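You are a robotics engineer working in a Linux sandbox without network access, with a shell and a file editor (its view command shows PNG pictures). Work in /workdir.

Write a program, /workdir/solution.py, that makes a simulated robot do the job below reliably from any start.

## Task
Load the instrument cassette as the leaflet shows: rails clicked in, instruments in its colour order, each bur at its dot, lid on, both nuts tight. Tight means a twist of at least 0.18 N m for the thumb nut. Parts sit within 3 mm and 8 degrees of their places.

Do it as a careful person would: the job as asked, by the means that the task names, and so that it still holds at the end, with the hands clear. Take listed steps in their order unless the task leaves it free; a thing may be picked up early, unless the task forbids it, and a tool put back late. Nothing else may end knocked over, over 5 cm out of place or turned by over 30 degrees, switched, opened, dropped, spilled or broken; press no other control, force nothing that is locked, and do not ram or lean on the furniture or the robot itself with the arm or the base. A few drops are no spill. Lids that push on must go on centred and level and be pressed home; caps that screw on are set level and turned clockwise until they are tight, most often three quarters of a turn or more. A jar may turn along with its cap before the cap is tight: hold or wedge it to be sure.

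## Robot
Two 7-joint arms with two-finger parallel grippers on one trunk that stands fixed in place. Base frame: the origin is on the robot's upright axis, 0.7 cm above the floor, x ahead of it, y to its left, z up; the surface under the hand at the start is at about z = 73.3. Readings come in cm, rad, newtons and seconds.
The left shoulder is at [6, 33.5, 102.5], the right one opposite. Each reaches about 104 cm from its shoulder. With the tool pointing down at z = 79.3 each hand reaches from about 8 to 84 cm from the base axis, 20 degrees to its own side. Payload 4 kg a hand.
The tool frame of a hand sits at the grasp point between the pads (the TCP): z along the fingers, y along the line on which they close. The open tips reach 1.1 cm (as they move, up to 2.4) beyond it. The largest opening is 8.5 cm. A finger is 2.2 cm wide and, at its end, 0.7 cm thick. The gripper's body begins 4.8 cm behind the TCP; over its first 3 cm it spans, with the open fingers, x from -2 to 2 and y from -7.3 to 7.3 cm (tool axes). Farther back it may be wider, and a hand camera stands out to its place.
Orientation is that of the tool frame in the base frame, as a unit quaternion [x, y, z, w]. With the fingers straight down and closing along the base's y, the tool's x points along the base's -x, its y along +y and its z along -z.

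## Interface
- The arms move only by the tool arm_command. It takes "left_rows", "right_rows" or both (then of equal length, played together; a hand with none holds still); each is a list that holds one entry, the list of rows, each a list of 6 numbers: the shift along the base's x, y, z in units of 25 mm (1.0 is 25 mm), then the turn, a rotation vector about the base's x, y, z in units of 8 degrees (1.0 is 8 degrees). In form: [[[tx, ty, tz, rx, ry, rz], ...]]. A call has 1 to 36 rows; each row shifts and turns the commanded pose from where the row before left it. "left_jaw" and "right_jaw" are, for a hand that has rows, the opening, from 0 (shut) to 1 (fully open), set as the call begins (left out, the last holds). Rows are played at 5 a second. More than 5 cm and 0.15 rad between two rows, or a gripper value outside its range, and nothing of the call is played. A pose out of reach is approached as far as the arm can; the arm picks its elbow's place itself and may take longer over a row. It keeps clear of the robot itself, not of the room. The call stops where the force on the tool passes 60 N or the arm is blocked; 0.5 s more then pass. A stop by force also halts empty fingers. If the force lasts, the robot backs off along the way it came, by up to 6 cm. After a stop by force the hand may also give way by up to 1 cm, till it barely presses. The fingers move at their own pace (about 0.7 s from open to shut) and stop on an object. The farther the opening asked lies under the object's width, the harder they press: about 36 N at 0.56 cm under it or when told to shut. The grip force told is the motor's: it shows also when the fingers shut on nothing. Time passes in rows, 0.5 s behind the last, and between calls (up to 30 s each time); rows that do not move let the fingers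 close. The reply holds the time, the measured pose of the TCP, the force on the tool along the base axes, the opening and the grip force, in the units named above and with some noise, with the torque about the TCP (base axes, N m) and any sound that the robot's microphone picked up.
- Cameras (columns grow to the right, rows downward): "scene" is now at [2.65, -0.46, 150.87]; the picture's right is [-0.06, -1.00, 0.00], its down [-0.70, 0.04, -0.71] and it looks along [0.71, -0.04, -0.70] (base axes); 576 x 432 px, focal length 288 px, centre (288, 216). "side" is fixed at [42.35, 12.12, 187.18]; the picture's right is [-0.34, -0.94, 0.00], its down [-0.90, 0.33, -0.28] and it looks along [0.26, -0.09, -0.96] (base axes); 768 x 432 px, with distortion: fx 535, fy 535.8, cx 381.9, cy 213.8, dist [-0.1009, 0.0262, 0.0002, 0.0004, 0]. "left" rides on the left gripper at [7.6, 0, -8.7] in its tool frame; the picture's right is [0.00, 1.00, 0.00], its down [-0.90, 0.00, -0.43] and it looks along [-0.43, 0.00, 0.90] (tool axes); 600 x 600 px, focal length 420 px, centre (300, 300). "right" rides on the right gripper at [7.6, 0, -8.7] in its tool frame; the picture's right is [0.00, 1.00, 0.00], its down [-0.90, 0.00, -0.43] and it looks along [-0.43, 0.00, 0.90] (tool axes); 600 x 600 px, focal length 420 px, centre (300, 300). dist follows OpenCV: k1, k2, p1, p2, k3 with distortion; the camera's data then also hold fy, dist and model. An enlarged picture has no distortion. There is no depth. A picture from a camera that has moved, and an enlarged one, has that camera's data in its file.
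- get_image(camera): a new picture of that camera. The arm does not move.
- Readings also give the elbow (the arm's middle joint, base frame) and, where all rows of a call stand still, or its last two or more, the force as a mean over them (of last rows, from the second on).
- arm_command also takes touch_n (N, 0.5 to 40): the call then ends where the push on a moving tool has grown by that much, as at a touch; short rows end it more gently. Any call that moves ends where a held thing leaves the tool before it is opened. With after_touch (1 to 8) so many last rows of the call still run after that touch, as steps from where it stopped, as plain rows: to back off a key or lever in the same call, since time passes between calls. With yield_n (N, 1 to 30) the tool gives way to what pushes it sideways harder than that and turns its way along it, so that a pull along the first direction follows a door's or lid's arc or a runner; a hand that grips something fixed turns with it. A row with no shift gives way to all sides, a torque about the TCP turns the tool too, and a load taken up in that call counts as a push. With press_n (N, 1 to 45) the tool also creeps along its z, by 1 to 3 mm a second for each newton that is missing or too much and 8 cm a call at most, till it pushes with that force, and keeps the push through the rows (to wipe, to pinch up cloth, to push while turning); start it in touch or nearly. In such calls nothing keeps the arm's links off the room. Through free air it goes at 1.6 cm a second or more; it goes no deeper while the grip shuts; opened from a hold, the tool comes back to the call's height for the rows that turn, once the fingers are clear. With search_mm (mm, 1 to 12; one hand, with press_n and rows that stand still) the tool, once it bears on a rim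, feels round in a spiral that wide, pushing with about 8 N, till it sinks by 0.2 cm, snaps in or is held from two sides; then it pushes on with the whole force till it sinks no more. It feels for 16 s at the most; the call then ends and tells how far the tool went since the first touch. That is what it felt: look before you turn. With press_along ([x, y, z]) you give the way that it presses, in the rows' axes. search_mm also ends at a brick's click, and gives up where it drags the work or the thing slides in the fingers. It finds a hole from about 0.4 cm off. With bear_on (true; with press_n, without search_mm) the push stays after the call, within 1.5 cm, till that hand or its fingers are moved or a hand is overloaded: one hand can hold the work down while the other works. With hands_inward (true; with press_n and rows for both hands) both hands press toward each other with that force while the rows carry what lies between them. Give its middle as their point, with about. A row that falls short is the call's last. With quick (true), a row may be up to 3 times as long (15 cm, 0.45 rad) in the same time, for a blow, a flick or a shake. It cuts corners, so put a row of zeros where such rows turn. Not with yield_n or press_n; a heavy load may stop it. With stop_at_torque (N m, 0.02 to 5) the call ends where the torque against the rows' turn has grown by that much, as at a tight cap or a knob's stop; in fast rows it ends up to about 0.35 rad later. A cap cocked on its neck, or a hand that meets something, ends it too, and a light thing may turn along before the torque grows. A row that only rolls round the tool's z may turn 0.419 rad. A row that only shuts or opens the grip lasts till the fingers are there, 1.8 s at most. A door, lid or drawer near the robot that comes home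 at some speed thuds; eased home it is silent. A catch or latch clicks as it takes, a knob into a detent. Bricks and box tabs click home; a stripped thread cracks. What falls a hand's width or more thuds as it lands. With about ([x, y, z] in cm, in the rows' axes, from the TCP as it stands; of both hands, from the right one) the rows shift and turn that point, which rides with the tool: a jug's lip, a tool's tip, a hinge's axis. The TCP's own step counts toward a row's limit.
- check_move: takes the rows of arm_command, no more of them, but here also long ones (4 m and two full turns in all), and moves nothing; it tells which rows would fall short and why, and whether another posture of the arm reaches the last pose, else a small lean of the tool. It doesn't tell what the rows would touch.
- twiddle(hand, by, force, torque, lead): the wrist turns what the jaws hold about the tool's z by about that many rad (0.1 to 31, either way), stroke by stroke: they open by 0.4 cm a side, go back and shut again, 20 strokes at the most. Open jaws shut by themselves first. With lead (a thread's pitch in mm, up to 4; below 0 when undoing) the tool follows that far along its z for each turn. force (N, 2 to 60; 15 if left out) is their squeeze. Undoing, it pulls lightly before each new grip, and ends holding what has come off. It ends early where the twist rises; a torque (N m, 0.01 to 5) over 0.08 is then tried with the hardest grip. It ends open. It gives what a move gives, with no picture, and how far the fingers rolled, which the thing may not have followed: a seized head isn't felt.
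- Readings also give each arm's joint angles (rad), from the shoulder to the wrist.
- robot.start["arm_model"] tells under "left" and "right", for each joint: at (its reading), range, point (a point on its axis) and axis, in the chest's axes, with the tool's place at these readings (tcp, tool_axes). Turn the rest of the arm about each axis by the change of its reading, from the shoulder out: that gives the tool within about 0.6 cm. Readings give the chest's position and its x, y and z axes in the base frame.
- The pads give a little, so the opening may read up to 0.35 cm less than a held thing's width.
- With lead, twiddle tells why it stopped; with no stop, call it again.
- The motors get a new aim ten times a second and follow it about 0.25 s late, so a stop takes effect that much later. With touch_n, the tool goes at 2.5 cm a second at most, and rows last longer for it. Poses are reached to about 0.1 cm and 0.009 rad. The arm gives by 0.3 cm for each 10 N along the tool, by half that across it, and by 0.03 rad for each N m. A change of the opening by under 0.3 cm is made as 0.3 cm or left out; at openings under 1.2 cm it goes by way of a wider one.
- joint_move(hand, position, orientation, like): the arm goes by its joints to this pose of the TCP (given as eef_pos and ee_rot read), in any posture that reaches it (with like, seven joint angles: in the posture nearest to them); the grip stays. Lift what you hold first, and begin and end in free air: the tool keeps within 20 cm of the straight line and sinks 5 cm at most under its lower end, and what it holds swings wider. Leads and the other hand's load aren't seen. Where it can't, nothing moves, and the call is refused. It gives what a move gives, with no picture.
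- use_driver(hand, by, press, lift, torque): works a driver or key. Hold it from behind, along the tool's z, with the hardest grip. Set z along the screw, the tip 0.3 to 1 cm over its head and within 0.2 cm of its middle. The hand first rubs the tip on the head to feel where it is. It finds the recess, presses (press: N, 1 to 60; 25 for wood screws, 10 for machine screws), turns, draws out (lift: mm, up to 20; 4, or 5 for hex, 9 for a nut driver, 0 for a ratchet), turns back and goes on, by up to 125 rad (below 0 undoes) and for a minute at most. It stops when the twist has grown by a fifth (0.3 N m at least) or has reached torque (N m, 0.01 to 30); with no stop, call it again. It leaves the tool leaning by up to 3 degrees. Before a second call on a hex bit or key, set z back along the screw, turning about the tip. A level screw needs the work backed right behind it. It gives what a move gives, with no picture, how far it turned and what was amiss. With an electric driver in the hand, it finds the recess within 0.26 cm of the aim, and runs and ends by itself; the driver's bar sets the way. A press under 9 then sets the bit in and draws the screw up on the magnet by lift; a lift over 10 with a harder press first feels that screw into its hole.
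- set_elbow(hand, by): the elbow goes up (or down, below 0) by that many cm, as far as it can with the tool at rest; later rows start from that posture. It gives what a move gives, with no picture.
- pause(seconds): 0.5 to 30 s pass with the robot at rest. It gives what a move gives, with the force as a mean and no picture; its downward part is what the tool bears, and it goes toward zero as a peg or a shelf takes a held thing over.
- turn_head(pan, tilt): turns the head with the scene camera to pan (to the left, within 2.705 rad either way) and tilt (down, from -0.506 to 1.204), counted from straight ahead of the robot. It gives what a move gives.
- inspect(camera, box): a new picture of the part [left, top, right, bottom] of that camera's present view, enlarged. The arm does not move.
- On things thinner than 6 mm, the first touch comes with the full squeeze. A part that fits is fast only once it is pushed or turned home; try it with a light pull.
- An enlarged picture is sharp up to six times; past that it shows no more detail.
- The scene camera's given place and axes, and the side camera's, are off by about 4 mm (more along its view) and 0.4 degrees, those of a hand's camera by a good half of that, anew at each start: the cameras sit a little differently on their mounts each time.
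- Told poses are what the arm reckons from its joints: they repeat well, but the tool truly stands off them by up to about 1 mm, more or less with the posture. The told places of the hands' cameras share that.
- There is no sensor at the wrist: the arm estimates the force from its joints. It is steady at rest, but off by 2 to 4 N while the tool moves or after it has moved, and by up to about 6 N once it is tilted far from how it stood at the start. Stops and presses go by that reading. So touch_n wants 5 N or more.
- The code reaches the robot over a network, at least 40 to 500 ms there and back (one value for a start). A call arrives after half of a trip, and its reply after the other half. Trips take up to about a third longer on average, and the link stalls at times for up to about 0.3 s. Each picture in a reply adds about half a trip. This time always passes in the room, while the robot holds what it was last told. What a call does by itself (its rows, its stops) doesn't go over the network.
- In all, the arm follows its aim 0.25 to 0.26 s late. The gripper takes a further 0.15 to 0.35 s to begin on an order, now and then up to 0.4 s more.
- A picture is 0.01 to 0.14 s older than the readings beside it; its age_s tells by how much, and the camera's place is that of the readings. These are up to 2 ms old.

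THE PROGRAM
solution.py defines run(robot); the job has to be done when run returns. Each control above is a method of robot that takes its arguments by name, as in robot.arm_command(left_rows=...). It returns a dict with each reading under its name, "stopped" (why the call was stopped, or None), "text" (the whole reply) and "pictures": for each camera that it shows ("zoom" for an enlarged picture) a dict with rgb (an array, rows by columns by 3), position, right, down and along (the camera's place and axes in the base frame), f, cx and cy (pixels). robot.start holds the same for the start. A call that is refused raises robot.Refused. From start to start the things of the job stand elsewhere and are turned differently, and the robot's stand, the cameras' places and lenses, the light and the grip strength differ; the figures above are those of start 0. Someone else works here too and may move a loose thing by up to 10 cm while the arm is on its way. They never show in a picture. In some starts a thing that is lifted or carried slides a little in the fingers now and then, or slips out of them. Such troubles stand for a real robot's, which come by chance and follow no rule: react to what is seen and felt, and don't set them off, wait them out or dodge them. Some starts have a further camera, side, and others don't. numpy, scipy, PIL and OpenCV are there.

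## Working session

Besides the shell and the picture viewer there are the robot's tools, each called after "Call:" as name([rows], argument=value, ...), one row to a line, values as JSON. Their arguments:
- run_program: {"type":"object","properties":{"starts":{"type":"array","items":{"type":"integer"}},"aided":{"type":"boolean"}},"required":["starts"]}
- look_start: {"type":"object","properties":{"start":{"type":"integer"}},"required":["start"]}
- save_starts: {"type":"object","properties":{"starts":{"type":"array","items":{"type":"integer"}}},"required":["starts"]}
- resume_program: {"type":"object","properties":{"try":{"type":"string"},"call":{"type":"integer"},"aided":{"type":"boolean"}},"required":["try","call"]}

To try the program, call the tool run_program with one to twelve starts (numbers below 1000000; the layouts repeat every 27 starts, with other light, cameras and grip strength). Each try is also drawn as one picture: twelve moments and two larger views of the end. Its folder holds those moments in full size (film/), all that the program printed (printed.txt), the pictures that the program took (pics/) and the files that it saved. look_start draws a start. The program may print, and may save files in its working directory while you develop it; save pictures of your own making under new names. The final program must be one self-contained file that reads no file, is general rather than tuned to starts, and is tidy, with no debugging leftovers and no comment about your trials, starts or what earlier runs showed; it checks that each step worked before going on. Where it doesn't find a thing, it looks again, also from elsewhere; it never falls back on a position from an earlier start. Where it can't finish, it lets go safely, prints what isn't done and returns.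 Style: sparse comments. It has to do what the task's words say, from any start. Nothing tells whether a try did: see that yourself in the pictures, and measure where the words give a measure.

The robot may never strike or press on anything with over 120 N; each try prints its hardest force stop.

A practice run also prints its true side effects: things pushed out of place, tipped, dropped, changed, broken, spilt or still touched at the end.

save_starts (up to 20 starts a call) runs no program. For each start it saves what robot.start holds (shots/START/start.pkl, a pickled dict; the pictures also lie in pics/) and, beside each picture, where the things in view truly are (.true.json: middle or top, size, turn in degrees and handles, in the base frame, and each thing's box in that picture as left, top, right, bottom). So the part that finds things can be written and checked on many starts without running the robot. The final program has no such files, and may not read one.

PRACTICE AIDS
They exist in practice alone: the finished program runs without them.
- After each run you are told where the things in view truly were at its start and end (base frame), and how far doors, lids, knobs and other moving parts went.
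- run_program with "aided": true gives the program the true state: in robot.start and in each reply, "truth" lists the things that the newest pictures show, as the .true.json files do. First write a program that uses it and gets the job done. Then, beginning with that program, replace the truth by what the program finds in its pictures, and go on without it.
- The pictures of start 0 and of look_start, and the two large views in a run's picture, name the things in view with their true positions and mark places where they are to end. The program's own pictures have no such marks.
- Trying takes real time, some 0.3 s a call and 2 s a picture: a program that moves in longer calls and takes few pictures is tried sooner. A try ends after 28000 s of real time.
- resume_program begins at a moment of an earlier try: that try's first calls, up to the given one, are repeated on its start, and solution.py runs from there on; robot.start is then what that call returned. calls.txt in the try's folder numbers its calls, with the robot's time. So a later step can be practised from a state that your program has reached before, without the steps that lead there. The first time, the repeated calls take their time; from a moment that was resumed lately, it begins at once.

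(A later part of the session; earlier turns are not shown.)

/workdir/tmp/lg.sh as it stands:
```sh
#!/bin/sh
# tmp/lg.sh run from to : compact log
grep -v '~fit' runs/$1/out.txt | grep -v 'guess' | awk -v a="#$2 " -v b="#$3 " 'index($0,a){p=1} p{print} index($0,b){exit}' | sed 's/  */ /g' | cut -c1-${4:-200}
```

Call:
run_program(starts=[0,1,7], aided=true)

```text
start 0: the program ran to its end; ended at 327 s after 194 calls; force stops 0; side effects: cs spatula is still touched; picture: runs/010_start0/film.png
truly, at the start (base frame, cm): instrument cassette middle [67.0, 2.4, 75.1], turned -99.0 degrees; tapered bur middle [76.6, -24.4, 74.6], turned 36.0 degrees; diamond bur middle [77.2, -46.1, 73.8], turned 73.0 degrees; ceramic bur middle [75.1, -36.7, 74.5], turned -53.0 degrees; coarse sanding bur middle [79.4, -27.2, 75.9], turned -97.0 degrees; fine sanding bur middle [80.5, -18.8, 75.9], turned -97.0 degrees; polishing bur middle [76.1, -30.8, 74.6], turned -137.0 degrees; bur block middle [62.7, -40.6, 74.9], turned -158.0 degrees; blunt probe middle [65.5, -24.0, 75.3], turned -97.0 degrees; small curette middle [73.4, -25.0, 75.3], turned -97.0 degrees; groove file middle [57.6, -23.0, 75.3], turned -97.0 degrees; edge lifter middle [69.5, -24.5, 75.3], turned -97.0 degrees; packing spatula middle [61.5, -23.5, 75.3], turned -97.0 degrees; cassette lid middle [78.6, 34.8, 76.7], turned -97.0 degrees; silicone rail middle [63.2, 40.3, 75.0], turned -7.0 degrees; silicone rail middle [68.0, 39.7, 75.0], turned -7.0 degrees
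truly, at the end (base frame, cm): instrument cassette middle [43.4, -1.4, 75.1], turned 81.0 degrees; tapered bur middle [76.6, -24.4, 74.7], turned 36.0 degrees; diamond bur middle [77.2, -46.1, 73.8], turned 73.0 degrees; ceramic bur middle [75.1, -36.7, 74.5], turned -53.0 degrees; coarse sanding bur middle [79.4, -27.2, 75.9], turned -97.0 degrees; fine sanding bur middle [80.5, -18.8, 75.9], turned -97.0 degrees; polishing bur middle [76.1, -30.8, 74.6], turned -137.0 degrees; bur block middle [44.7, -27.8, 74.1], turned -159.0 degrees; blunt probe middle [65.5, -24.0, 75.3], turned -97.0 degrees; small curette middle [73.4, -25.0, 75.3], turned -97.0 degrees; groove file middle [57.6, -23.0, 75.3], turned -97.0 degrees; edge lifter middle [69.5, -24.5, 75.3], turned -97.0 degrees; packing spatula middle [61.5, -23.5, 77.0], turned -98.0 degrees; cassette lid middle [78.6, 34.8, 76.7], turned -97.0 degrees; silicone rail middle [45.9, 32.1, 74.2], turned -8.0 degrees; silicone rail middle [45.7, 2.3, 74.7], turned -99.0 degrees
right rail: the left arm was held up
right rail: the right arm was held up
right rail: the cassette has moved
left rail: the left rail is no longer where it was
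left rail: the cassette is not in sight
left rail: the cassette is not in sight
bur block: the cassette is not in sight
bur block: the cassette is not in sight
bur block: the cassette is not in sight
orange instrument: the cassette is not in sight
 *a, **k)
             ~^^^^^^^^^^^^
  File "solution.py", line 1502, in free_hands
    self.set_aside(arm)
    ~~~~~~~~~~~~~~^^^^^
  File "solution.py", line 1581, in g
    try: r = f(s, *a, **k)
             ~^^^^^^^^^^^^
  File "solution.py", line 1492, in set_aside
    goals = np.concatenate([place @ lying for place in planner.free_places()])
ValueError: need at least one array to concatenate

start 1: the program ran to its end; ended at 399 s after 196 calls; force stops 0; side effects: cs spatula is still touched; picture: runs/010_start1/film.png
truly, at the start (base frame, cm): instrument cassette middle [61.2, 10.3, 75.1], turned -78.0 degrees; tapered bur middle [72.5, -17.9, 74.6], turned -166.0 degrees; diamond bur middle [73.7, -35.1, 75.8], turned -92.0 degrees; ceramic bur middle [77.8, -27.8, 73.6], turned 33.0 degrees; coarse sanding bur middle [74.2, -22.5, 75.9], turned -92.0 degrees; fine sanding bur middle [74.5, -14.1, 75.8], turned -92.0 degrees; polishing bur middle [74.0, -26.7, 75.9], turned -92.0 degrees; bur block middle [62.3, -38.6, 74.7], turned 148.0 degrees; blunt probe middle [60.0, -20.6, 75.3], turned -92.0 degrees; small curette middle [68.0, -20.8, 75.3], turned -92.0 degrees; groove file middle [52.0, -20.3, 75.3], turned -92.0 degrees; edge lifter middle [64.0, -20.7, 75.3], turned -92.0 degrees; packing spatula middle [56.0, -20.4, 75.3], turned -92.0 degrees; cassette lid middle [70.8, 40.4, 76.6], turned -93.0 degrees; silicone rail middle [55.0, 44.6, 75.0], turned -3.0 degrees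; silicone rail middle [59.8, 44.4, 75.0], turned -3.0 degrees
truly, at the end (base frame, cm): instrument cassette middle [39.8, 6.0, 75.1], turned 101.0 degrees; tapered bur middle [72.5, -17.9, 74.6], turned -166.0 degrees; diamond bur middle [73.7, -35.1, 75.8], turned -92.0 degrees; ceramic bur middle [77.8, -27.8, 73.6], turned 33.0 degrees; coarse sanding bur middle [74.2, -22.5, 75.9], turned -92.0 degrees; fine sanding bur middle [74.5, -14.1, 75.8], turned -92.0 degrees; polishing bur middle [74.0, -26.7, 75.9], turned -92.0 degrees; bur block middle [39.7, -9.8, 74.0], turned 148.0 degrees; blunt probe middle [60.0, -20.6, 75.3], turned -92.0 degrees; small curette middle [68.0, -20.8, 75.3], turned -92.0 degrees; groove file middle [52.0, -20.3, 75.3], turned -92.0 degrees; edge lifter middle [64.0, -20.7, 75.3], turned -92.0 degrees; packing spatula middle [56.0, -20.4, 76.9], turned -92.0 degrees; cassette lid middle [70.8, 40.4, 76.6], turned -93.0 degrees; silicone rail middle [40.7, 40.2, 74.2], turned -2.0 degrees; silicone rail middle [40.6, 10.2, 74.7], turned 101.0 degrees
right rail: the left arm was held up
right rail: the cassette has moved
right rail: the cassette is not in sight
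left rail: the cassette is not in sight
left rail: the cassette is not in sight
left rail: the cassette is not in sight
bur block: the cassette is not in sight
bur block: the cassette is not in sight
bur block: the cassette is not in sight
orange instrument: the cassette is not in sight
 *a, **k)
             ~^^^^^^^^^^^^
  File "solution.py", line 1502, in free_hands
    self.set_aside(arm)
    ~~~~~~~~~~~~~~^^^^^
  File "solution.py", line 1581, in g
    try: r = f(s, *a, **k)
             ~^^^^^^^^^^^^
  File "solution.py", line 1492, in set_aside
    goals = np.concatenate([place @ lying for place in planner.free_places()])
ValueError: need at least one array to concatenate

start 7: the program ran to its end; ended at 599 s after 333 calls; force stops 0; side effects: cs lifter is still touched; picture: runs/010_start7/film.png
truly, at the start (base frame, cm): instrument cassette middle [64.0, 6.9, 76.3], turned -102.0 degrees; tapered bur middle [80.1, -21.8, 77.1], turned -93.0 degrees; diamond bur middle [79.0, -42.5, 75.0], turned -108.0 degrees; ceramic bur middle [79.3, -34.4, 77.1], turned -93.0 degrees; coarse sanding bur middle [75.9, -21.3, 76.0], turned -2.0 degrees; fine sanding bur middle [81.1, -13.0, 75.1], turned -105.0 degrees; polishing bur middle [79.6, -30.2, 77.1], turned -93.0 degrees; bur block middle [65.5, -39.8, 76.1], turned -14.0 degrees; blunt probe middle [65.7, -23.8, 76.5], turned -93.0 degrees; small curette middle [73.7, -24.2, 76.5], turned -93.0 degrees; groove file middle [57.7, -23.3, 76.5], turned -93.0 degrees; edge lifter middle [69.7, -24.0, 76.5], turned -93.0 degrees; packing spatula middle [61.7, -23.5, 76.5], turned -93.0 degrees; cassette lid middle [78.6, 39.2, 77.9], turned -93.0 degrees; silicone rail middle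 [55.7, 49.8, 75.1], turned 162.0 degrees; silicone rail middle [65.6, 47.3, 75.9], turned -167.0 degrees
truly, at the end (base frame, cm): instrument cassette middle [47.0, 2.6, 76.3], turned -103.0 degrees; diamond bur middle [79.0, -42.5, 75.0], turned -108.0 degrees; coarse sanding bur middle [75.9, -21.3, 76.0], turned -2.0 degrees; fine sanding bur middle [81.1, -13.0, 75.1], turned -105.0 degrees; bur block middle [45.2, -3.3, 77.4], turned -104.0 degrees; blunt probe middle [65.7, -23.8, 76.5], turned -93.0 degrees; small curette middle [73.7, -24.2, 76.5], turned -93.0 degrees; groove file middle [57.7, -23.3, 76.5], turned -93.0 degrees; edge lifter middle [40.4, 31.3, 82.3], turned -93.0 degrees; packing spatula middle [43.4, -23.2, 75.0], turned -109.0 degrees; cassette lid middle [78.6, 39.2, 77.9], turned -93.0 degrees; silicone rail middle [46.2, 6.8, 75.9], turned 77.0 degrees; silicone rail middle [49.9, 22.2, 75.1], turned -172.0 degrees; thumb nut middle [62.0, 30.2, 77.3], turned 177.0 degrees; thumb nut middle [67.0, 29.9, 77.3], turned 177.0 degrees; cassette left board middle [73.4, 39.5, 75.4], turned -93.0 degrees
right rail: stopped in row 7 (left hand): the held thing left the tool; the commanded pose is now the measured one
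right rail: stopped in row 4 (left hand): the held thing left the tool; the commanded pose is now the measured one
left rail: the left arm was held up
left rail: the left arm was held up
left rail: the cassette has moved
bur block: the cassette has moved
bur block: the cassette has moved
bur block: the cassette is not in sight
orange instrument: the cassette has moved
orange instrument: the cassette has moved
orange instrument: the cassette has moved
purple instrument: the cassette has moved
purple instrument: the right arm does not reach there
purple instrument: the right arm does not reach there
green instrument: the right arm does not reach there
green instrument: the right arm does not reach there
green instrument: the right arm does not reach there
yellow instrument: the right arm does not reach there
yellow instrument: the right arm does not reach there
yellow instrument: the right arm does not reach there
red instrument: the right arm does not reach there
red instrument: the right arm does not reach there
red instrument: the right arm does not reach there
grey bur: the right arm does not reach there
grey bur: the right arm does not reach there
grey bur: the right arm does not reach there
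gold bur: the right arm does not reach there
gold bur: the right arm does not reach there
gold bur: the right arm does not reach there
white bur: the right arm does not reach there
white bur: the right arm does not reach there
white bur: the right arm does not reach there
brown bur: the right arm does not reach there
brown bur: the right arm does not reach there
brown bur: the right arm does not reach there
pink bur: the right arm does not reach there
pink bur: the right arm does not reach there
pink bur: the right arm does not reach there
black bur: the right arm does not reach there
black bur: the right arm does not reach there
black bur: the right arm does not reach there
lid: the right arm does not reach there
lid: the right arm does not reach there
lid: the right arm does not reach there
left nut: the right arm does not reach there
left nut: the right arm does not reach there
left nut: the right arm does not reach there
right nut: the right arm does not reach there
right nut: the right arm does not reach there
right nut: the right arm does not reach there
```

```bash
cd /workdir; tmp/lg.sh 010_start0 29 46 420; echo; tmp/lg.sh 010_start7 24 90 330 | grep -v '^ [<>]'
```

```text
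 #29 52s l rows=3 jaw=0.00 [67.93 39.74 76.85] F [-2.1 0.6 2.1] w 1.16 35.9 
 #30 54s l rows=6 [67.88 39.72 78.45] F [-1.3 -0.2 -2.7] w 1.16 35.5 
 > insert right rail
 grid111 V16 <66.98 2.33 73.49 |0.1 0.0 -8.9> d<-0.03 0.04 -0.01 |0.1 0.0 0.1>
 #32 58s l rows=21 [64.7 -1.33 78.19] F [-1.6 -0.3 0.4] w 1.19 36.0 rel 0.06 0.04 1.42 |0.1 0.1 179.8
 > measure_grip left
 > views_of right rail left
 grid112 V17 <66.98 2.36 73.35 |-0.0 0.0 -9.0> d<-0.04 0.07 -0.15 |-0.0 0.0 0.0>
 grid113 V19 <66.98 2.33 73.49 |0.1 0.0 -8.9> d<0.01 -0.04 0.14 |0.1 0.0 0.0>
 < views_of [V18,V20] 3.6s
 #37 60s l rows=4 [64.6 -1.32 77.48] F [-0.8 2.2 2.8] w 1.19 35.7 rel -0.04 -0.02 0.95 |-0.2 -0.1 179.9
 #38 62s l rows=3 [64.65 -1.33 77.14] F [-1. 0.1 3.5] w 1.19 35.9 rel 0.01 -0.03 0.61 |-0.1 -0.1 179.9
 #39 64s l rows=8 [64.67 -1.31 76.66] F [-2.1 0.1 4.5] w 1.19 36.3 rel 0.03 -0.03 0.13 |0.3 -0.0 -180.0
 #40 65s l rows=2 [64.67 -1.31 76.66] F [-2.9 0.6 6.1] w 1.19 35.6 rel 0.03 -0.03 0.13 |0.3 -0.0 -180.0
 #41 67s l rows=10 press_n=40 press_along=[0,0,-1] [64.64 -1.3 76.61] F [-17.8 9. 39.5] w 1.19 35.4 rel 0.02 -0.02 0.08 |0.3 0.3 -180.0 heard: snap
 #42 70s l rows=3 jaw=0.19 [64.7 -1.29 76.7 ] F [-1.3 0.1 1.2] w 1.65 0.0 heard: pop
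 #43 72s l rows=6 [64.94 -1.42 76.61] F [-0.1 0.9 7.4] w 1.57 0.0 
 !! Setback the left arm was held up
 !! Setback the left arm was held up
 > free_hands
 #44 74s l rows=3 jaw=0.23 [64.93 -1.43 76.63] F [-1.6 0.9 1. ] w 1.97 0.0 
 #45 76s l rows=7 [64.67 -1.28 83.13] F [-1.7 3. 0.2] w 1.97 0.0 
 > load right rail
 > examine right rail
 #46 81s l rows=18 [ 37.92 48.04 100.43] F [-1.2 0.8 -0.3] w 1.97 0.0 

 #24 48s l rows=12 jaw=0.41 [65.53 47.29 80.43] F [ 0.3 -2.9 -1. ] w 3.48 0.0 
 #26 50s l rows=5 jaw=0.33 [65.54 47.3 79.4 ] F [ 0.7 -2.4 1.7] w 2.77 0.0 
 #27 52s l rows=7 touch_n=8 [65.52 47.31 77.8 ] F [ 1.8 -4.2 -0.3] w 2.77 0.2 
 #28 54s l rows=4 jaw=0.00 [65.55 47.31 77.87] F [ 2.1 -3.2 0.8] w 1.7 40.4 
 #29 56s l rows=6 [65.49 47.32 79.42] F [ 1. -0.7 -0.2] w 1.7 41.2 
 #30 60s l rows=17 [46.22 26.92 78.75] F [ 0.7 -2.3 0.2] w 1.7 41.1 
 #31 62s l rows=7 touch_n=8 [46.3 26.84 77.09] F [-0.7 -0.8 6.1] w 1.7 40.7 
 #32 64s l rows=3 jaw=0.25 [46.3 26.84 76.97] F [ 0.7 -0.8 2.9] w 2.11 0.0 
 #33 66s l rows=6 [46.37 26.89 79.02] F [ 0.1 -1.9 0.2] w 2.11 0.0 
 #34 68s l rows=7 [46.26 26.81 85.11] F [-1.1 -2.4 0.6] w 2.11 0.1 
 #35 70s l rows=5 jaw=1.00 [42.49 30.63 86.95] F [ 1.3 -0.4 0.2] w 8.51 0.0 
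 #37 72s l rows=6 [50.32 38.4 86.92] F [ 1.4 -3.5 -1. ] w 8.51 0.1 
 #39 76s r rows=11 jaw=1.00 [ 61.12 -13.23 89.9 ] F [ 0.5 -1.7 -1.8] w 8.51 0.0 
 #40 80s l rows=18 jaw=0.44 [47.55 28.15 79.65] F [ 0.8 -2.1 1.5] w 3.81 0.0 
 #42 82s l rows=5 jaw=0.44 [47.58 28.05 78.62] F [ 2.7 -0.5 0.6] w 3.81 0.0 
 #43 85s l rows=7 touch_n=8 [47.6 28.14 77.1 ] F [ 1.8 -1.4 1.9] w 3.81 0.2 
 #44 86s l rows=4 jaw=0.00 [47.61 28.15 77.14] F [ 1.9 -0.9 2.6] w 3.29 41.1 
 #45 88s l rows=6 [47.59 28.12 78.75] F [ 0.8 -1. 2. ] w 3.29 40.3 
 grid129 V19 <64.06 6.66 74.58 |-0.3 -0.0 -12.0> d<0.19 -0.16 -0.15 |-0.3 -0.0 0.1>
 #47 91s l rows=27 [51.31 22.97 87.92] F [ 1.3 -3.4 -0.4] w 0.0 30.4 heard: thud stopped in row 7 (left hand): the held thing left the tool; the commanded pose is now the measured one
 !! Setback stopped in row 7 (left hand): the held thing left the tool; the commanded pose is now the measured one
 !! Setback stopped in row 7 (left hand): the held thing left the tool; the commanded pose is now the measured one
 #48 94s l rows=11 jaw=1.00 [44.98 20.22 90.16] F [ 0.9 -1.4 0.2] w 8.47 0.1 
 #50 96s l rows=6 [55.75 22.48 90.15] F [-0.5 -0.2 -1.6] w 8.47 0.0 
 #52 100s l rows=12 jaw=0.44 [50. 22.01 79.6 ] F [ 0.6 -0.2 0.2] w 3.81 0.0 
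 #54 102s l rows=5 jaw=0.44 [50.18 21.99 78.67] F [ 0.3 -0.5 0.5] w 3.81 0.0 
 #55 105s l rows=7 touch_n=8 [50.11 21.97 77.04] F [ 0.7 -2.6 1.4] w 3.81 0.1 
 #56 106s l rows=4 jaw=0.00 [50.13 21.97 77.07] F [ 1.2 -2.3 2.2] w 3.29 41.0 
 #57 108s l rows=6 [50.08 21.98 78.67] F [ 0. -2.2 0.2] w 3.29 41.0 
 grid147 V23 <64.06 6.66 74.57 |-0.3 -0.0 -12.0> d<0.19 -0.16 -0.15 |-0.3 -0.0 0.1>
 #59 110s l rows=25 [50.53 20.2 86.25] F [-0.1 -3.3 1. ] w 0.0 32.1 stopped in row 4 (left hand): the held thing left the tool; the commanded pose is now the measured one
 !! Setback stopped in row 4 (left hand): the held thing left the tool; the commanded pose is now the measured one
 !! Setback stopped in row 4 (left hand): the held thing left the tool; the commanded pose is now the measured one
 #60 114s l rows=14 jaw=1.00 [52.89 45.18 86.84] F [ 1.9 -0.3 0.7] w 8.51 0.1 
 #62 116s l rows=6 [63.4 41.7 86.81] F [ 1.1 0.1 -2. ] w 8.51 0.1 
 #64 122s l rows=18 jaw=0.44 [57.48 49.21 79.6 ] F [ 2.6 -3.6 1.5] w 3.77 0.0 
 #66 124s l rows=5 jaw=0.44 [57.49 49.22 78.61] F [ 1.1 -0.3 1.2] w 3.77 0.0 
 #67 126s l rows=7 touch_n=8 [57.47 49.21 77. ] F [ 1.1 -2.2 -0.4] w 3.77 0.1 
 #68 128s l rows=4 jaw=0.00 [57.49 49.19 77.03] F [ 1.3 -2.5 0.1] w 3.29 40.8 
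 #69 130s l rows=6 [57.44 49.24 78.63] F [ 2.9 -1.7 0.8] w 3.29 40.4 
 grid165 V27 <64.06 6.67 74.57 |-0.3 -0.0 -12.0> d<0.20 -0.16 -0.15 |-0.3 -0.0 0.1>
 #71 136s l rows=23 [63.47 12.86 79.43] F [ 1.8 -3.3 -1.5] w 3.44 40.4 rel 0.02 0.01 1.42 |0.3 -0.2 -0.1
 grid166 V28 <63.99 6.95 74.65 |-0.1 -0.1 -11.8> d<0.07 0.11 -0.07 |-0.1 -0.1 0.3>
 grid167 V30 <64.06 6.67 74.57 |-0.3 -0.0 -12.0> d<0.12 -0.26 -0.08 |-0.3 -0.0 -0.2>
 #76 139s l rows=4 [63.51 13.05 78.8 ] F [ 0.7 -0.6 -0.4] w 3.44 41.1 rel -0.05 0.00 0.97 |-0.0 0.0 0.1
 #77 140s l rows=3 [63.52 13.03 78.48] F [-0.1 -2.1 1.2] w 3.44 40.5 rel -0.03 -0.02 0.65 |-0.0 0.0 0.1
 #78 142s l rows=8 [63.59 13.04 77.89] F [ 1.6 -2.9 3.5] w 3.44 40.9 rel 0.03 0.01 0.06 |-0.1 0.0 -0.0
 #79 144s l rows=2 [63.59 13.04 77.89] F [ 0.2 -2.3 5.2] w 3.44 41.0 rel 0.04 -0.00 0.07 |-0.2 -0.0 -0.0
 #80 146s l rows=10 press_n=40 press_along=[0,0,-1] [63.58 13.12 77.72] F [-12.7 4.9 39.8] w 3.44 41.0 rel 0.01 0.02 -0.07 |-1.3 -0.4 -0.4 heard: snap
 #81 149s l rows=3 jaw=0.45 [63.58 13.12 77.72] F [ 0.5 -1.8 -0.1] w 3.81 0.1 
 #82 151s l rows=6 [63.76 13.31 77.39] F [2.1 0. 3.8] w 3.81 0.2 
 !! Setback the left arm was held up
 !! Setback the left arm was held up
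 #83 153s l rows=3 jaw=0.50 [63.71 13.28 77.38] F [-2.1 -2. 0.5] w 4.22 0.1 
 #84 155s l rows=8 [63.61 13.09 84.82] F [ 0.3 -2.2 0.4] w 4.22 0.0 
 #85 159s l rows=16 jaw=1.00 [57.77 11.17 87.7 ] F [ 1. -1.3 -0.6] w 8.51 0.1 
 #87 162s l rows=6 [55.39 0.4 87.76] F [ 2.1 -0.3 -1.2] w 8.51 0.0 
 #89 165s l rows=7 jaw=0.41 [63.17 11.19 80.6 ] F [ 1.6 -2.5 -1.5] w 3.48 0.1 
 #91 167s l rows=5 jaw=0.26 [63.32 11.19 79.53] F [ 1. -0.7 -0.3] w 2.18 0.0 
 #92 169s l rows=7 touch_n=8 [63.3 11.23 78. ] F [-0.2 -3.1 -1.4] w 2.18 0.0 
 #93 171s l rows=3 jaw=0.00 [63.3 11.23 78.01] F [ 1.5 -2.5 -0.3] w 1.26 40.7 
 #94 173s l rows=6 [63.29 11.29 79.54] F [ 2.5 -2.5 -8.1] w 1.26 41.2 rel 0.10 -0.07 1.63 |-3.3 0.1 -0.2
 grid186 V35 <64.09 6.64 76.15 |-0.9 0.2 -12.2> d<0.16 -0.28 1.49 |-0.9 0.2 -0.4>
 #96 176s l rows=8 [63.21 11.18 79.34] F [-0.3 -1.2 -0.3] w 1.26 41.3 rel 0.06 -0.04 1.43 |-0.0 -0.2 -0.1 heard: pop
 grid187 V36 <64.04 6.81 74.62 |-0.1 -0.1 -12.5> d<0.07 -0.12 -0.04 |-0.1 -0.1 -0.7>
 grid188 V38 <64.10 6.56 74.58 |-0.3 -0.0 -12.7> d<0.12 -0.23 -0.04 |-0.3 -0.0 -0.2>
 #101 178s l rows=3 [63.25 11.14 79.04] F [ 1.8 -0.7 0.1] w 1.26 41.0 rel -0.09 -0.07 1.04 |0.2 0.3 0.2
 #102 180s l rows=3 [63.39 11.15 78.61] F [ 0.3 -0.8 0.6] w 1.18 41.0 rel 0.04 -0.02 0.61 |0.2 0.3 0.0
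 #103 182s l rows=8 [63.36 11.16 78.1 ] F [ 0.2 -2.2 3.6] w 1.18 40.5 rel 0.04 -0.04 0.10 |-0.1 -0.3 0.0
 #104 183s l rows=2 [63.35 11.16 78.1 ] F [ 0.3 -2.3 4.5] w 1.18 40.9 rel 0.03 -0.04 0.10 |-0.1 -0.3 0.0
 #105 186s l rows=10 press_n=40 press_along=[0,0,-1] [63.32 11.14 77.98] F [-14.5 5.1 40.4] w 1.18 41.1 rel 0.02 -0.05 -0.02 |0.1 -0.5 0.2 heard: snap
 #106 188s l rows=3 jaw=0.19 [63.31 11.15 77.98] F [ 0.6 -2.8 -0.7] w 1.59 0.1 
 #107 191s l rows=6 [63.38 11.21 77.47] F [ 0.2 -2.1 4.9] w 1.81 20.2 
 !! Setback the left arm was held up
 !! Setback the left arm was held up
 #108 193s l rows=3 jaw=0.26 [63.38 11.21 77.47] F [ 1.7 -3.1 0.7] w 2.18 0.1 
 #109 195s l rows=8 [63.34 11.24 85.02] F [ 0.9 -0.8 1.5] w 2.15 0.0 
 #110 197s l rows=6 jaw=1.00 [57.88 11.08 87.72] F [ 0.5 -2. -1.1] w 8.51 0.1 
 #112 200s l rows=6 [60.35 21.81 87.72] F [ 2.2 -3.5 -1.9] w 8.51 0.1 
 #114 203s l rows=7 jaw=0.41 [63.26 11.04 80.56] F [ 1. -3.2 0.6] w 3.55 0.0 
 #116 205s l rows=5 jaw=0.26 [63.31 11.02 79.58] F [-0.5 -1.6 0.2] w 2.26 0.0 
 #117 207s l rows=7 touch_n=8 [63.33 11.06 77.94] F [ 0.2 -1.3 0.7] w 2.26 0.1 
 #118 209s l rows=3 jaw=0.00 [63.33 11.06 77.95] F [ 0. -1.2 0.7] w 1.26 40.8 
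 #119 211s l rows=6 [63.34 11.02 79.49] F [-0.4 -1.7 -7.3] w 1.18 40.7 rel 0.10 0.06 1.66 |2.1 -0.4 0.0
 grid207 V43 <64.01 6.70 75.88 |2.1 0.4 -13.0> d<-0.00 -0.12 1.26 |2.1 0.4 -0.5>
 #121 214s l rows=8 [63.26 11.1 79.15] F [ 0.5 -1.8 -4.4] w 1.18 40.9 rel -0.01 0.03 1.32 |0.1 -0.0 -0.1
 grid208 V44 <63.95 6.85 75.77 |0.6 0.5 -12.9> d<-0.10 0.02 1.16 |0.6 0.5 -0.4>
 !! Setback the cassette has moved
 !! Setback the cassette has moved
 !! Setback the cassette has moved
 !! Setback the cassette has moved
 #123 218s l rows=14 [46.26 6.76 79.03] F [ 0.5 -2.2 -6.4] w 1.18 41.0 
 #124 220s l rows=7 touch_n=8 [46.29 6.8 78. ] F [ 0.3 -1.9 -4.6] w 1.18 40.5 stopped in row 7 (left hand): the force on the tool changed by as much as was asked; the commanded pose now lies on the row's line, as far along as the tool got
 #125 222s l rows=3 jaw=0.19 [46.28 6.77 77.98] F [ 1.2 -2.1 0.1] w 1.59 0.0 
 #126 224s l rows=6 [46.36 6.79 80.05] F [ 1.5 -1.8 -0.4] w 1.59 0.1 
 #127 226s l rows=6 [46.34 6.73 85.14] F [ 2.1 -2.1 -0.1] w 1.59 0.1 
 #128 229s r rows=12 jaw=1.00 [ 60.01 -39.91 88.21] F [-0.6 1.2 1.3] w 8.51 0.1 
 #130 232s r rows=6 [ 57.36 -50.64 88.2 ] F [0.1 0.7 1.3] w 8.51 0.1 
 #132 236s l rows=12 jaw=1.00 [69.09 23.95 99.6 ] F [-0.1 -1.9 1.1] w 8.51 0.0 
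 #133 238s r rows=8 jaw=0.41 [ 65.92 -40.02 81.14] F [ 0.2 -0.8 -0.7] w 3.51 0.1 
 #135 240s r rows=5 jaw=0.38 [ 65.86 -40. 80.22] F [0.2 0.7 0.6] w 3.18 0.1 
 #136 242s r rows=7 touch_n=8 [ 65.87 -39.99 78.56] F [ 0.4 0.2 -0.2] w 3.18 0.1 
 #137 244s r rows=4 jaw=0.00 [ 65.86 -39.99 78.57] F [0.1 0.2 0.5] w 2.18 40.8 
 #138 246s r rows=6 [ 65.93 -39.94 80.24] F [ 0.7 0.8 -1.7] w 2.18 40.8 
 grid226 V48 <57.21 4.37 74.64 |-0.1 0.1 -13.2> d<-6.14 -3.86 0.03 |-0.1 0.1 -0.6>
 #140 252s r rows=23 [69.37 4.75 79.75] F [-0.1 0.4 -1.2] w 2.18 40.8 rel -0.07 0.10 1.51 |-0.0 0.1 0.2
 grid227 V49 None 
 grid228 V50 <57.18 4.35 74.60 |-0.1 0.1 -13.1> d<-6.16 -3.89 -0.01 |-0.1 0.1 -0.6>
 !! Setback the cassette has moved
 !! Setback the cassette has moved
 !! Setback the cassette has moved
 !! Setback the cassette has moved
 #143 256s r rows=16 [45.19 -3.45 79.76] F [-0.8 0.1 6.9] w 2.18 40.5 
 #144 258s r rows=8 touch_n=8 [45.21 -3.45 79.76] F [ 0.3 -0.2 -0.3] w 2.18 40.8 stopped in row 3 (right hand): the force on the tool changed by as much as was asked; the commanded pose now lies on the row's line, as far along as the tool got
 #145 259s r rows=3 jaw=0.30 [45.1 -3.61 79.76] F [ 0.1 0.5 -1. ] w 2.55 0.1 
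 #146 261s r rows=6 [45.11 -3.53 81.75] F [ 0.1 -0.5 0.3] w 2.55 0.1 
 #147 263s r rows=5 [45.09 -3.57 85.26] F [ 0.8 -0.3 0.9] w 2.55 0.0 
 #148 265s r rows=8 jaw=1.00 [43.97 2.11 89.15] F [ 0.1 -0.1 0.9] w 8.51 0.1 
 #150 268s r rows=6 [32.98 1.94 89.16] F [-0.2 0.3 0.9] w 8.51 0.1 
 #152 276s r rows=30 jaw=1.00 [ 69. -20.21 89.57] F [-0.1 -0.5 -1.9] w 8.51 0.1 
 #153 280s l rows=19 jaw=0.41 [45.17 -2.65 82.34] F [ 0.5 -2.2 0. ] w 3.48 0.1 
 #155 282s l rows=5 jaw=0.38 [45.27 -2.69 81.21] F [ 1.1 -2.4 -0.3] w 3.15 0.0 
 #156 285s l rows=7 touch_n=8 [45.23 -2.71 79.64] F [ 2.2 -2.2 1.5] w 3.15 0.0 
 #157 286s l rows=4 jaw=0.00 [45.25 -2.7 79.66] F [ 2.2 -1.8 1.9] w 2.18 41.0 
 #158 288s l rows=6 [45.28 -2.71 81.3 ] F [ 0.9 -3.5 0. ] w 2.18 40.9 
 grid246 V54 <58.55 7.81 74.69 |-0.5 -0.2 -13.2> d<-5.58 -0.22 0.08 |-0.5 -0.2 -0.7>
 #160 293s l rows=16 [69.58 5.23 79.62] F [ 1. -2.6 -1.3] w 2.18 40.8 rel 0.01 0.01 1.48 |0.1 0.1 0.0
 grid247 V55 None 
 grid248 V56 <58.54 7.82 74.68 |-0.5 -0.2 -13.2> d<-5.59 -0.20 0.07 |-0.5 -0.2 -0.7>
 !! Setback the cassette has moved
 !! Setback the cassette has moved
 !! Setback the cassette has moved
 !! Setback the cassette has moved
 #163 298s l rows=17 [45.33 -2.6 80.76] F [ 0.7 -2.1 -1.6] w 2.18 41.0 
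 #164 300s l rows=7 touch_n=8 [45.38 -2.62 79.65] F [ 1.5 -1.9 -0.9] w 2.18 41.3 stopped in row 7 (left hand): the force on the tool changed by as much as was asked; the commanded pose now lies on the row's line, as far along as the tool got
 #165 301s l rows=3 jaw=0.30 [45.38 -2.62 79.65] F [ 1.4 -2.4 -0.7] w 2.55 0.0 
 #166 303s l rows=6 [45.4 -2.61 81.68] F [-0.6 -3.5 -0.3] w 2.55 0.1 
 #167 305s l rows=5 [45.38 -2.63 85.31] F [ 0.4 -1.1 -1.3] w 2.55 0.0 
 #168 309s l rows=20 [ 37.97 47.98 100.47] F [ 1.4 -3. -0.6] w 2.55 0.1 
 #169 313s r rows=14 jaw=1.00 [49.97 -5.85 89.19] F [ 0.1 1.1 -0.1] w 8.51 0.1 
 #171 315s r rows=6 [39.29 -3.14 89.22] F [-0.4 0. -0.7] w 8.51 0.1 
 #173 320s r rows=14 jaw=1.00 [ 71.61 -19.86 90.22] F [ 0. -0.3 -1.5] w 8.51 0.0 
 #174 324s l rows=20 jaw=0.41 [45.44 -2.61 82.32] F [ 0.7 -3.5 -0.3] w 3.48 0.1 
 #176 326s l rows=5 jaw=0.38 [45.36 -2.62 81.32] F [ 0.3 -2.2 0.5] w 3.15 0.0 
 #177 329s l rows=7 touch_n=8 [45.4 -2.59 79.66] F [ 0.1 -2. -1.7] w 3.15 0.0 
 #178 331s l rows=4 jaw=0.00 [45.42 -2.59 79.68] F [ 0.2 -1.8 -1.2] w 2.18 40.5 
 #179 332s l rows=6 [45.38 -2.56 81.32] F [ 1.3 -1.5 -2.7] w 2.18 41.1 
 grid266 V60 None 
 !! Setback the cassette is not in sight
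 !! Setback the cassette is not in sight
 #181 335s l rows=9 [45.35 -2.57 80.82] F [ 0.6 -0.6 -1.5] w 2.18 41.2 
 #182 337s l rows=7 touch_n=8 [45.34 -2.64 79.68] F [ 1. -1.4 0.8] w 2.18 40.4 stopped in row 7 (left hand): the force on the tool changed by as much as was asked; the commanded pose now lies on the row's line, as far along as the tool got
 #183 339s l rows=3 jaw=0.30 [45.35 -2.65 79.68] F [ 1. -1.8 0.3] w 2.55 0.1 
 #184 341s l rows=6 [45.37 -2.65 81.66] F [ 0.4 -4. 1.1] w 2.55 0.1 
 #185 343s l rows=5 [45.32 -2.68 85.38] F [ 0.3 -1.3 0. ] w 2.55 0.1 
 #186 346s r rows=11 jaw=1.00 [ 66.07 -26.02 88.28] F [-0.6 -0.4 0.2] w 8.51 0.0 
 #188 348s r rows=6 [ 55.22 -28.23 88.18] F [-0.1 0.1 -1. ] w 8.51 0.2 
 #190 352s l rows=11 jaw=1.00 [45.11 5.21 96.48] F [ 0.1 -4.3 -0.5] w 8.51 0.1 
 #191 355s r rows=12 jaw=0.41 [ 61.86 -24.01 81.37] F [ 0.9 -1.1 -0.1] w 3.48 0.1 
 #193 357s r rows=5 jaw=0.24 [ 61.8 -24.03 80.28] F [0.5 0.6 1.2] w 1.96 0.0 
 #194 359s r rows=7 touch_n=8 [ 61.85 -24.08 78.78] F [-0.9 0.3 0.4] w 1.96 0.0 
 #195 360s r rows=3 jaw=0.00 [ 61.85 -24.08 78.79] F [-1. 0.3 0.2] w 1.0 40.6 
 #196 362s r rows=6 [ 61.86 -24.06 80.4 ] F [-1.4 -0.5 -0.8] w 1.0 40.5 
 grid270 V64 <59.49 6.96 74.88 |-0.7 -1.2 -13.4> d<-4.47 -0.84 0.27 |-0.7 -1.2 -0.8>
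 #198 367s r rows=17 [66.77 5.74 80.49] F [-0.7 0.3 0.5] w 1.0 40.7 rel -0.00 -0.02 2.09 |0.0 0.1 0.2
< truncated lines 193-273 >
...arm does not reach there
 #264 499s l rows=5 [ 37.99 48. 100.5 ] F [ 0.8 -3.5 0.9] w 8.51 0.1 
 #265 500s r rows=7 [40.43 31.12 84.33] F [ 0.7 -0.5 0.8] w 0.96 40.9 right hand out of reach, approached as far as the arm can: row 2 (row 2: joint 4 at its end (1 is at the shoulder); short by 2.9 cm and 0.0 rad)
 !! Setback the right arm does not reach there
 !! Setback the right arm does not reach there
 !! Setback the right arm does not reach there
 #266 502s l rows=5 [ 37.96 48. 100.44] F [ 1.6 -2.2 -0.6] w 8.51 0.0 
 #267 503s r rows=7 [40.31 31.2 84.26] F [ 0.2 -0.2 0.5] w 0.96 41.2 right hand out of reach, approached as far as the arm can: row 2 (row 2: joint 4 at its end (1 is at the shoulder); short by 3.0 cm and 0.0 rad)
 !! Setback the right arm does not reach there
 !! Setback the right arm does not reach there
 !! Setback the right arm does not reach there
 #268 504s l rows=5 [ 38.01 48.02 100.46] F [ 2.1 -1.2 -0.5] w 8.51 0.1 
 #269 506s r rows=7 [40.4 31.12 84.36] F [-1. -0.3 0.4] w 0.96 40.5 right hand out of reach, approached as far as the arm can: row 2 (row 2: joint 4 at its end (1 is at the shoulder); short by 3.0 cm and 0.0 rad)
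 !! Setback the right arm does not reach there
 !! Setback the right arm does not reach there
 !! Setback the right arm does not reach there
 #270 508s l rows=5 [ 38.04 48.01 100.5 ] F [ 0.7 -2.1 -2.2] w 8.51 0.1 
 #271 509s r rows=7 [40.41 31.13 84.27] F [-0.9 -0.2 0.6] w 0.96 41.4 right hand out of reach, approached as far as the arm can: row 2 (row 2: joint 4 at its end (1 is at the shoulder); short by 2.9 cm and 0.0 rad)
 !! Setback the right arm does not reach there
 !! Setback the right arm does not reach there
 !! Setback the right arm does not reach there
 #272 510s l rows=5 [ 38.03 48.02 100.49] F [ 2.3 -2.7 -0.1] w 8.51 0.0 
 #273 512s r rows=7 [40.41 31.13 84.27] F [-0.7 -0.7 1. ] w 0.96 40.3 right hand out of reach, approached as far as the arm can: row 2 (row 2: joint 4 at its end (1 is at the shoulder); short by 2.9 cm and 0.0 rad)
 !! Setback the right arm does not reach there
 !! Setback the right arm does not reach there
 !! Setback the right arm does not reach there
 #274 513s l rows=5 [ 37.97 47.97 100.54] F [ 0.7 -2.8 -2.1] w 8.51 0.1 
 #275 514s r rows=7 [40.45 31.2 84.32] F [-0.1 0.1 0.2] w 0.96 41.6 right hand out of reach, approached as far as the arm can: row 2 (row 2: joint 4 at its end (1 is at the shoulder); short by 3.0 cm and 0.0 rad)
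 !! Setback the right arm does not reach there
 !! Setback the right arm does not reach there
 !! Setback the right arm does not reach there
 #276 516s l rows=5 [ 38.02 47.97 100.47] F [ 0.9 -2.5 -0.9] w 8.51 0.1 
 #277 517s r rows=7 [40.35 31.11 84.45] F [0.8 0.3 1.5] w 0.96 40.9 right hand out of reach, approached as far as the arm can: row 2 (row 2: joint 4 at its end (1 is at the shoulder); short by 3.0 cm and 0.0 rad)
 !! Setback the right arm does not reach there
 !! Setback the right arm does not reach there
 !! Setback the right arm does not reach there
 #278 519s l rows=5 [ 38.03 48.01 100.48] F [ 0.5 -1.6 -1.1] w 8.51 0.1 
 #279 520s r rows=7 [40.46 31.16 84.31] F [0.7 0.5 0.9] w 0.96 40.7 right hand out of reach, approached as far as the arm can: row 1 (row 1: joint 4 at its end (1 is at the shoulder); short by 0.3 cm and 0.0 rad)
 !! Setback the right arm does not reach there
 !! Setback the right arm does not reach there
 !! Setback the right arm does not reach there
 #280 522s l rows=5 [ 38.01 47.99 100.47] F [ 1.8 -1.4 0.1] w 8.51 0.1 
 #281 523s r rows=7 [40.35 31.16 84.26] F [0.6 1.3 0.5] w 0.96 40.3 right hand out of reach, approached as far as the arm can: row 2 (row 2: joint 4 at its end (1 is at the shoulder); short by 3.0 cm and 0.0 rad)
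 !! Setback the right arm does not reach there
 !! Setback the right arm does not reach there
 !! Setback the right arm does not reach there
 #282 525s l rows=5 [ 37.97 48. 100.51] F [ 0.3 -1.5 -1.1] w 8.51 0.1 
 #283 526s r rows=7 [40.44 31.1 84.28] F [ 0.3 -0.6 1.6] w 0.96 41.0 right hand out of reach, approached as far as the arm can: row 2 (row 2: joint 4 at its end (1 is at the shoulder); short by 2.9 cm and 0.0 rad)
 !! Setback the right arm does not reach there
 !! Setback the right arm does not reach there
 !! Setback the right arm does not reach there
 #284 528s l rows=5 [ 38. 47.98 100.49] F [ 0.8 -2.8 1.1] w 8.51 0.0 
 #285 529s r rows=7 [40.4 31.18 84.29] F [ 0. -0.5 1.1] w 0.96 40.7 right hand out of reach, approached as far as the arm can: row 2 (row 2: joint 4 at its end (1 is at the shoulder); short by 3.0 cm and 0.0 rad)
 !! Setback the right arm does not reach there
 !! Setback the right arm does not reach there
 !! Setback the right arm does not reach there
 #286 530s l rows=5 [ 38.01 48.1 100.48] F [-0.4 -3.6 -1. ] w 8.51 0.1 
 #287 532s r rows=7 [40.42 31.18 84.33] F [ 0.3 -0.7 0. ] w 0.96 40.6 right hand out of reach, approached as far as the arm can: row 2 (row 2: joint 4 at its end (1 is at the shoulder); short by 2.9 cm and 0.0 rad)
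 !! Setback the right arm does not reach there
 !! Setback the right arm does not reach there
 !! Setback the right arm does not reach there
 #288 533s l rows=5 [ 38.08 47.97 100.44] F [ 1.9 -2. -0.6] w 8.51 0.0 
 #289 534s r rows=7 [40.41 31.18 84.33] F [-0.1 -0.7 -0.6] w 0.96 41.1 right hand out of reach, approached as far as the arm can: row 2 (row 2: joint 4 at its end (1 is at the shoulder); short by 2.9 cm and 0.0 rad)
 !! Setback the right arm does not reach there
 !! Setback the right arm does not reach there
 !! Setback the right arm does not reach there
 #290 536s l rows=5 [ 38.02 48.04 100.46] F [ 0.4 -3.4 -1.4] w 8.51 0.0 
 #291 537s r rows=7 [40.41 31.18 84.33] F [ 0.3 -1.1 0.4] w 0.96 40.9 right hand out of reach, approached as far as the arm can: row 2 (row 2: joint 4 at its end (1 is at the shoulder); short by 2.9 cm and 0.0 rad)
 !! Setback the right arm does not reach there
 !! Setback the right arm does not reach there
 !! Setback the right arm does not reach there
 #292 539s l rows=5 [ 37.98 48.01 100.46] F [ 0.2 -1.3 0. ] w 8.51 0.0 
 #293 540s r rows=7 [40.41 31.18 84.33] F [-0.3 -0.8 0.8] w 0.96 40.9 right hand out of reach, approached as far as the arm can: row 2 (row 2: joint 4 at its end (1 is at the shoulder); short by 2.9 cm and 0.0 rad)
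 !! Setback the right arm does not reach there
 !! Setback the right arm does not reach there
 !! Setback the right arm does not reach there
 #294 542s l rows=5 [ 38.02 48.04 100.49] F [ 1.1 -3.3 0.9] w 8.51 0.0 
 #295 543s r rows=7 [40.5 31.15 84.3 ] F [-0.3 -0.5 0.8] w 0.96 40.9 right hand out of reach, approached as far as the arm can: row 2 (row 2: joint 4 at its end (1 is at the shoulder); short by 2.9 cm and 0.0 rad)
 !! Setback the right arm does not reach there
 !! Setback the right arm does not reach there
 !! Setback the right arm does not reach there
 #296 545s l rows=5 [ 37.98 47.99 100.51] F [ 0.1 -1.5 0.5] w 8.51 0.1 
 #297 546s r rows=7 [40.37 31.15 84.28] F [0.5 0.4 0.1] w 0.96 41.2 right hand out of reach, approached as far as the arm can: row 2 (row 2: joint 4 at its end (1 is at the shoulder); short by 2.9 cm and 0.0 rad)
 !! Setback the right arm does not reach there
 !! Setback the right arm does not reach there
 !! Setback the right arm does not reach there
 #298 548s l rows=5 [ 38. 48. 100.44] F [ 2.2 -1.8 0.3] w 8.51 0.1 
 #299 549s r rows=7 [40.49 31.15 84.38] F [-0.5 1.2 -1.2] w 0.96 40.7 right hand out of reach, approached as far as the arm can: row 2 (row 2: joint 4 at its end (1 is at the shoulder); short by 3.0 cm and 0.0 rad)
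 !! Setback the right arm does not reach there
 !! Setback the right arm does not reach there
 !! Setback the right arm does not reach there
 #300 551s l rows=5 [ 37.96 48. 100.51] F [ 0.4 -2.8 0.5] w 8.51 0.1 
 #301 552s r rows=7 [40.35 31.14 84.22] F [-0.3 0.7 -0.3] w 0.96 40.5 right hand out of reach, approached as far as the arm can: row 2 (row 2: joint 4 at its end (1 is at the shoulder); short by 2.9 cm and 0.0 rad)
 !! Setback the right arm does not reach there
 !! Setback the right arm does not reach there
 !! Setback the right arm does not reach there
 #302 554s l rows=5 [ 38.02 47.99 100.43] F [ 0.3 -2.7 -1.2] w 8.51 0.0 
 #303 555s r rows=7 [40.46 31.14 84.32] F [-0.3 1.2 -0.1] w 0.96 41.0 right hand out of reach, approached as far as the arm can: row 2 (row 2: joint 4 at its end (1 is at the shoulder); short by 3.0 cm and 0.0 rad)
 !! Setback the right arm does not reach there
 !! Setback the right arm does not reach there
 !! Setback the right arm does not reach there
 #304 556s l rows=5 [ 38. 47.96 100.49] F [ 1.6 -2.8 -0.3] w 8.51 0.0 
 #305 558s r rows=7 [40.46 31.13 84.32] F [-0.2 1.6 -0.3] w 0.96 41.1 right hand out of reach, approached as far as the arm can: row 2 (row 2: joint 4 at its end (1 is at the shoulder); short by 2.9 cm and 0.0 rad)
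 !! Setback the right arm does not reach there
 !! Setback the right arm does not reach there
 !! Setback the right arm does not reach there
 #306 559s l rows=5 [ 37.99 48.02 100.47] F [ 0.9 -3.5 0.4] w 8.51 0.1 
 #307 560s r rows=7 [40.38 31.24 84.31] F [0.6 1.6 0.2] w 0.96 40.6 right hand out of reach, approached as far as the arm can: row 2 (row 2: joint 4 at its end (1 is at the shoulder); short by 2.9 cm and 0.0 rad)
 !! Setback the right arm does not reach there
 !! Setback the right arm does not reach there
 !! Setback the right arm does not reach there
 #308 562s l rows=5 [ 38.02 48.01 100.49] F [ 3.2 -2.2 -0.9] w 8.51 0.1 
 #309 563s r rows=7 [40.45 31.15 84.38] F [ 0.2 0.8 -0.2] w 0.96 40.5 right hand out of reach, approached as far as the arm can: row 2 (row 2: joint 4 at its end (1 is at the shoulder); short by 2.9 cm and 0.0 rad)
 !! Setback the right arm does not reach there
 !! Setback the right arm does not reach there
 !! Setback the right arm does not reach there
 #310 565s l rows=5 [ 38.05 48.04 100.53] F [ 1.1 -3.5 -0.1] w 8.51 0.2 
 #311 566s r rows=7 [40.41 31.16 84.24] F [0.1 0.9 0.4] w 0.96 40.9 right hand out of reach, approached as far as the arm can: row 2 (row 2: joint 4 at its end (1 is at the shoulder); short by 2.9 cm and 0.0 rad)
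 !! Setback the right arm does not reach there
 !! Setback the right arm does not reach there
 !! Setback the right arm does not reach there
 #312 568s l rows=5 [ 38.01 48.03 100.47] F [ 1.3 -1.6 0.3] w 8.51 0.0 
 #313 569s r rows=7 [40.41 31.13 84.36] F [-0.1 1.1 0. ] w 0.96 40.5 right hand out of reach, approached as far as the arm can: row 2 (row 2: joint 4 at its end (1 is at the shoulder); short by 3.0 cm and 0.0 rad)
 !! Setback the right arm does not reach there
 !! Setback the right arm does not reach there
 !! Setback the right arm does not reach there
 #314 571s l rows=5 [ 38.01 47.96 100.49] F [ 1.1 -2.4 0.4] w 8.51 0.1 
 #315 572s r rows=7 [40.4 31.22 84.23] F [-1. 0.6 0.5] w 0.96 40.8 right hand out of reach, approached as far as the arm can: row 2 (row 2: joint 4 at its end (1 is at the shoulder); short by 2.9 cm and 0.0 rad)
 !! Setback the right arm does not reach there
 !! Setback the right arm does not reach there
 !! Setback the right arm does not reach there
 #316 574s l rows=5 [ 38. 47.99 100.47] F [ 0.5 -2. 0.9] w 8.51 0.0 
 #317 575s r rows=7 [40.43 31.15 84.45] F [-0.4 0.7 -0.5] w 0.96 40.4 right hand out of reach, approached as far as the arm can: row 2 (row 2: joint 4 at its end (1 is at the shoulder); short by 3.0 cm and 0.0 rad)
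 !! Setback the right arm does not reach there
 !! Setback the right arm does not reach there
 !! Setback the right arm does not reach there
 #318 577s l rows=5 [ 38.02 48.06 100.46] F [ 1.2 -4.2 -1.2] w 8.51 0.1 
 #319 578s r rows=7 [40.48 31.2 84.14] F [ 0.2 0. -0.4] w 0.96 41.3 right hand out of reach, approached as far as the arm can: row 2 (row 2: joint 4 at its end (1 is at the shoulder); short by 2.9 cm and 0.0 rad)
 !! Setback the right arm does not reach there
 !! Setback the right arm does not reach there
 !! Setback the right arm does not reach there
 #320 580s l rows=5 [ 38.02 48.04 100.48] F [ 1.2 -3.2 0.2] w 8.51 0.1 
 #321 581s r rows=7 [40.34 31.15 84.36] F [ 0.3 1.4 -0.5] w 0.96 40.7 right hand out of reach, approached as far as the arm can: row 2 (row 2: joint 4 at its end (1 is at the shoulder); short by 3.0 cm and 0.0 rad)
 !! Setback the right arm does not reach there
 !! Setback the right arm does not reach there
 !! Setback the right arm does not reach there
 #322 583s l rows=5 [ 37.97 47.97 100.48] F [ 1.3 -2. -0.2] w 8.51 0.0 
 #323 584s r rows=7 [40.42 31.19 84.17] F [0.4 1.2 1.2] w 0.96 41.2 right hand out of reach, approached as far as the arm can: row 2 (row 2: joint 4 at its end (1 is at the shoulder); short by 2.9 cm and 0.0 rad)
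 !! Setback the right arm does not reach there
 !! Setback the right arm does not reach there
 !! Setback the right arm does not reach there
 #324 586s l rows=5 [ 37.98 48. 100.48] F [ 0.5 -2.7 -0.8] w 8.51 0.1 
 #325 587s r rows=7 [40.43 31.19 84.34] F [0.2 1.3 0.6] w 0.96 40.7 right hand out of reach, approached as far as the arm can: row 2 (row 2: joint 4 at its end (1 is at the shoulder); short by 2.9 cm and 0.0 rad)
 !! Setback the right arm does not reach there
 !! Setback the right arm does not reach there
 !! Setback the right arm does not reach there
 #326 589s l rows=5 [ 38.09 47.98 100.46] F [ 2.8 -2.2 0.7] w 8.51 0.1 
 #327 591s r rows=7 [40.53 31.33 83.91] F [-0.5 0.6 1.6] w 0.96 40.6 right hand out of reach, approached as far as the arm can: row 2 (row 2: joint 4 at its end (1 is at the shoulder); short by 2.4 cm and 0.0 rad)
 !! Setback the right arm does not reach there
 !! Setback the right arm does not reach there
 !! Setback the right arm does not reach there
 #328 592s l rows=5 [ 37.96 48.03 100.48] F [ 0.3 -2.1 0. ] w 8.51 0.0 
 #329 594s r rows=7 [40.36 31.09 84.45] F [-0.5 0.5 0.9] w 0.96 40.4 right hand out of reach, approached as far as the arm can: row 2 (row 2: joint 4 at its end (1 is at the shoulder); short by 3.0 cm and 0.0 rad)
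 !! Setback the right arm does not reach there
 !! Setback the right arm does not reach there
 !! Setback the right arm does not reach there
 #330 595s l rows=5 [ 38. 48.01 100.51] F [-0.9 -0.9 -0.8] w 8.51 0.0 
 #331 596s r rows=7 [40.46 31.2 84.25] F [-1.5 0.1 -0.2] w 0.96 40.4 right hand out of reach, approached as far as the arm can: row 1 (row 1: joint 4 at its end (1 is at the shoulder); short by 0.4 cm and 0.0 rad)
 !! Setback the right arm does not reach there
 !! Setback the right arm does not reach there
 !! Setback the right arm does not reach there
 #332 598s l rows=5 [ 38. 47.98 100.5 ] F [ 1.6 -0.7 -1. ] w 8.51 0.1 
 #333 599s r rows=7 [40.46 31.21 84.27] F [-0.7 0.1 0.1] w 0.96 41.1 right hand out of reach, approached as far as the arm can: row 2 (row 2: joint 4 at its end (1 is at the shoulder); short by 2.9 cm and 0.0 rad)
 !! Setback the right arm does not reach there
 !! Setback the right arm does not reach there
 !! Setback the right arm does not reach there
```

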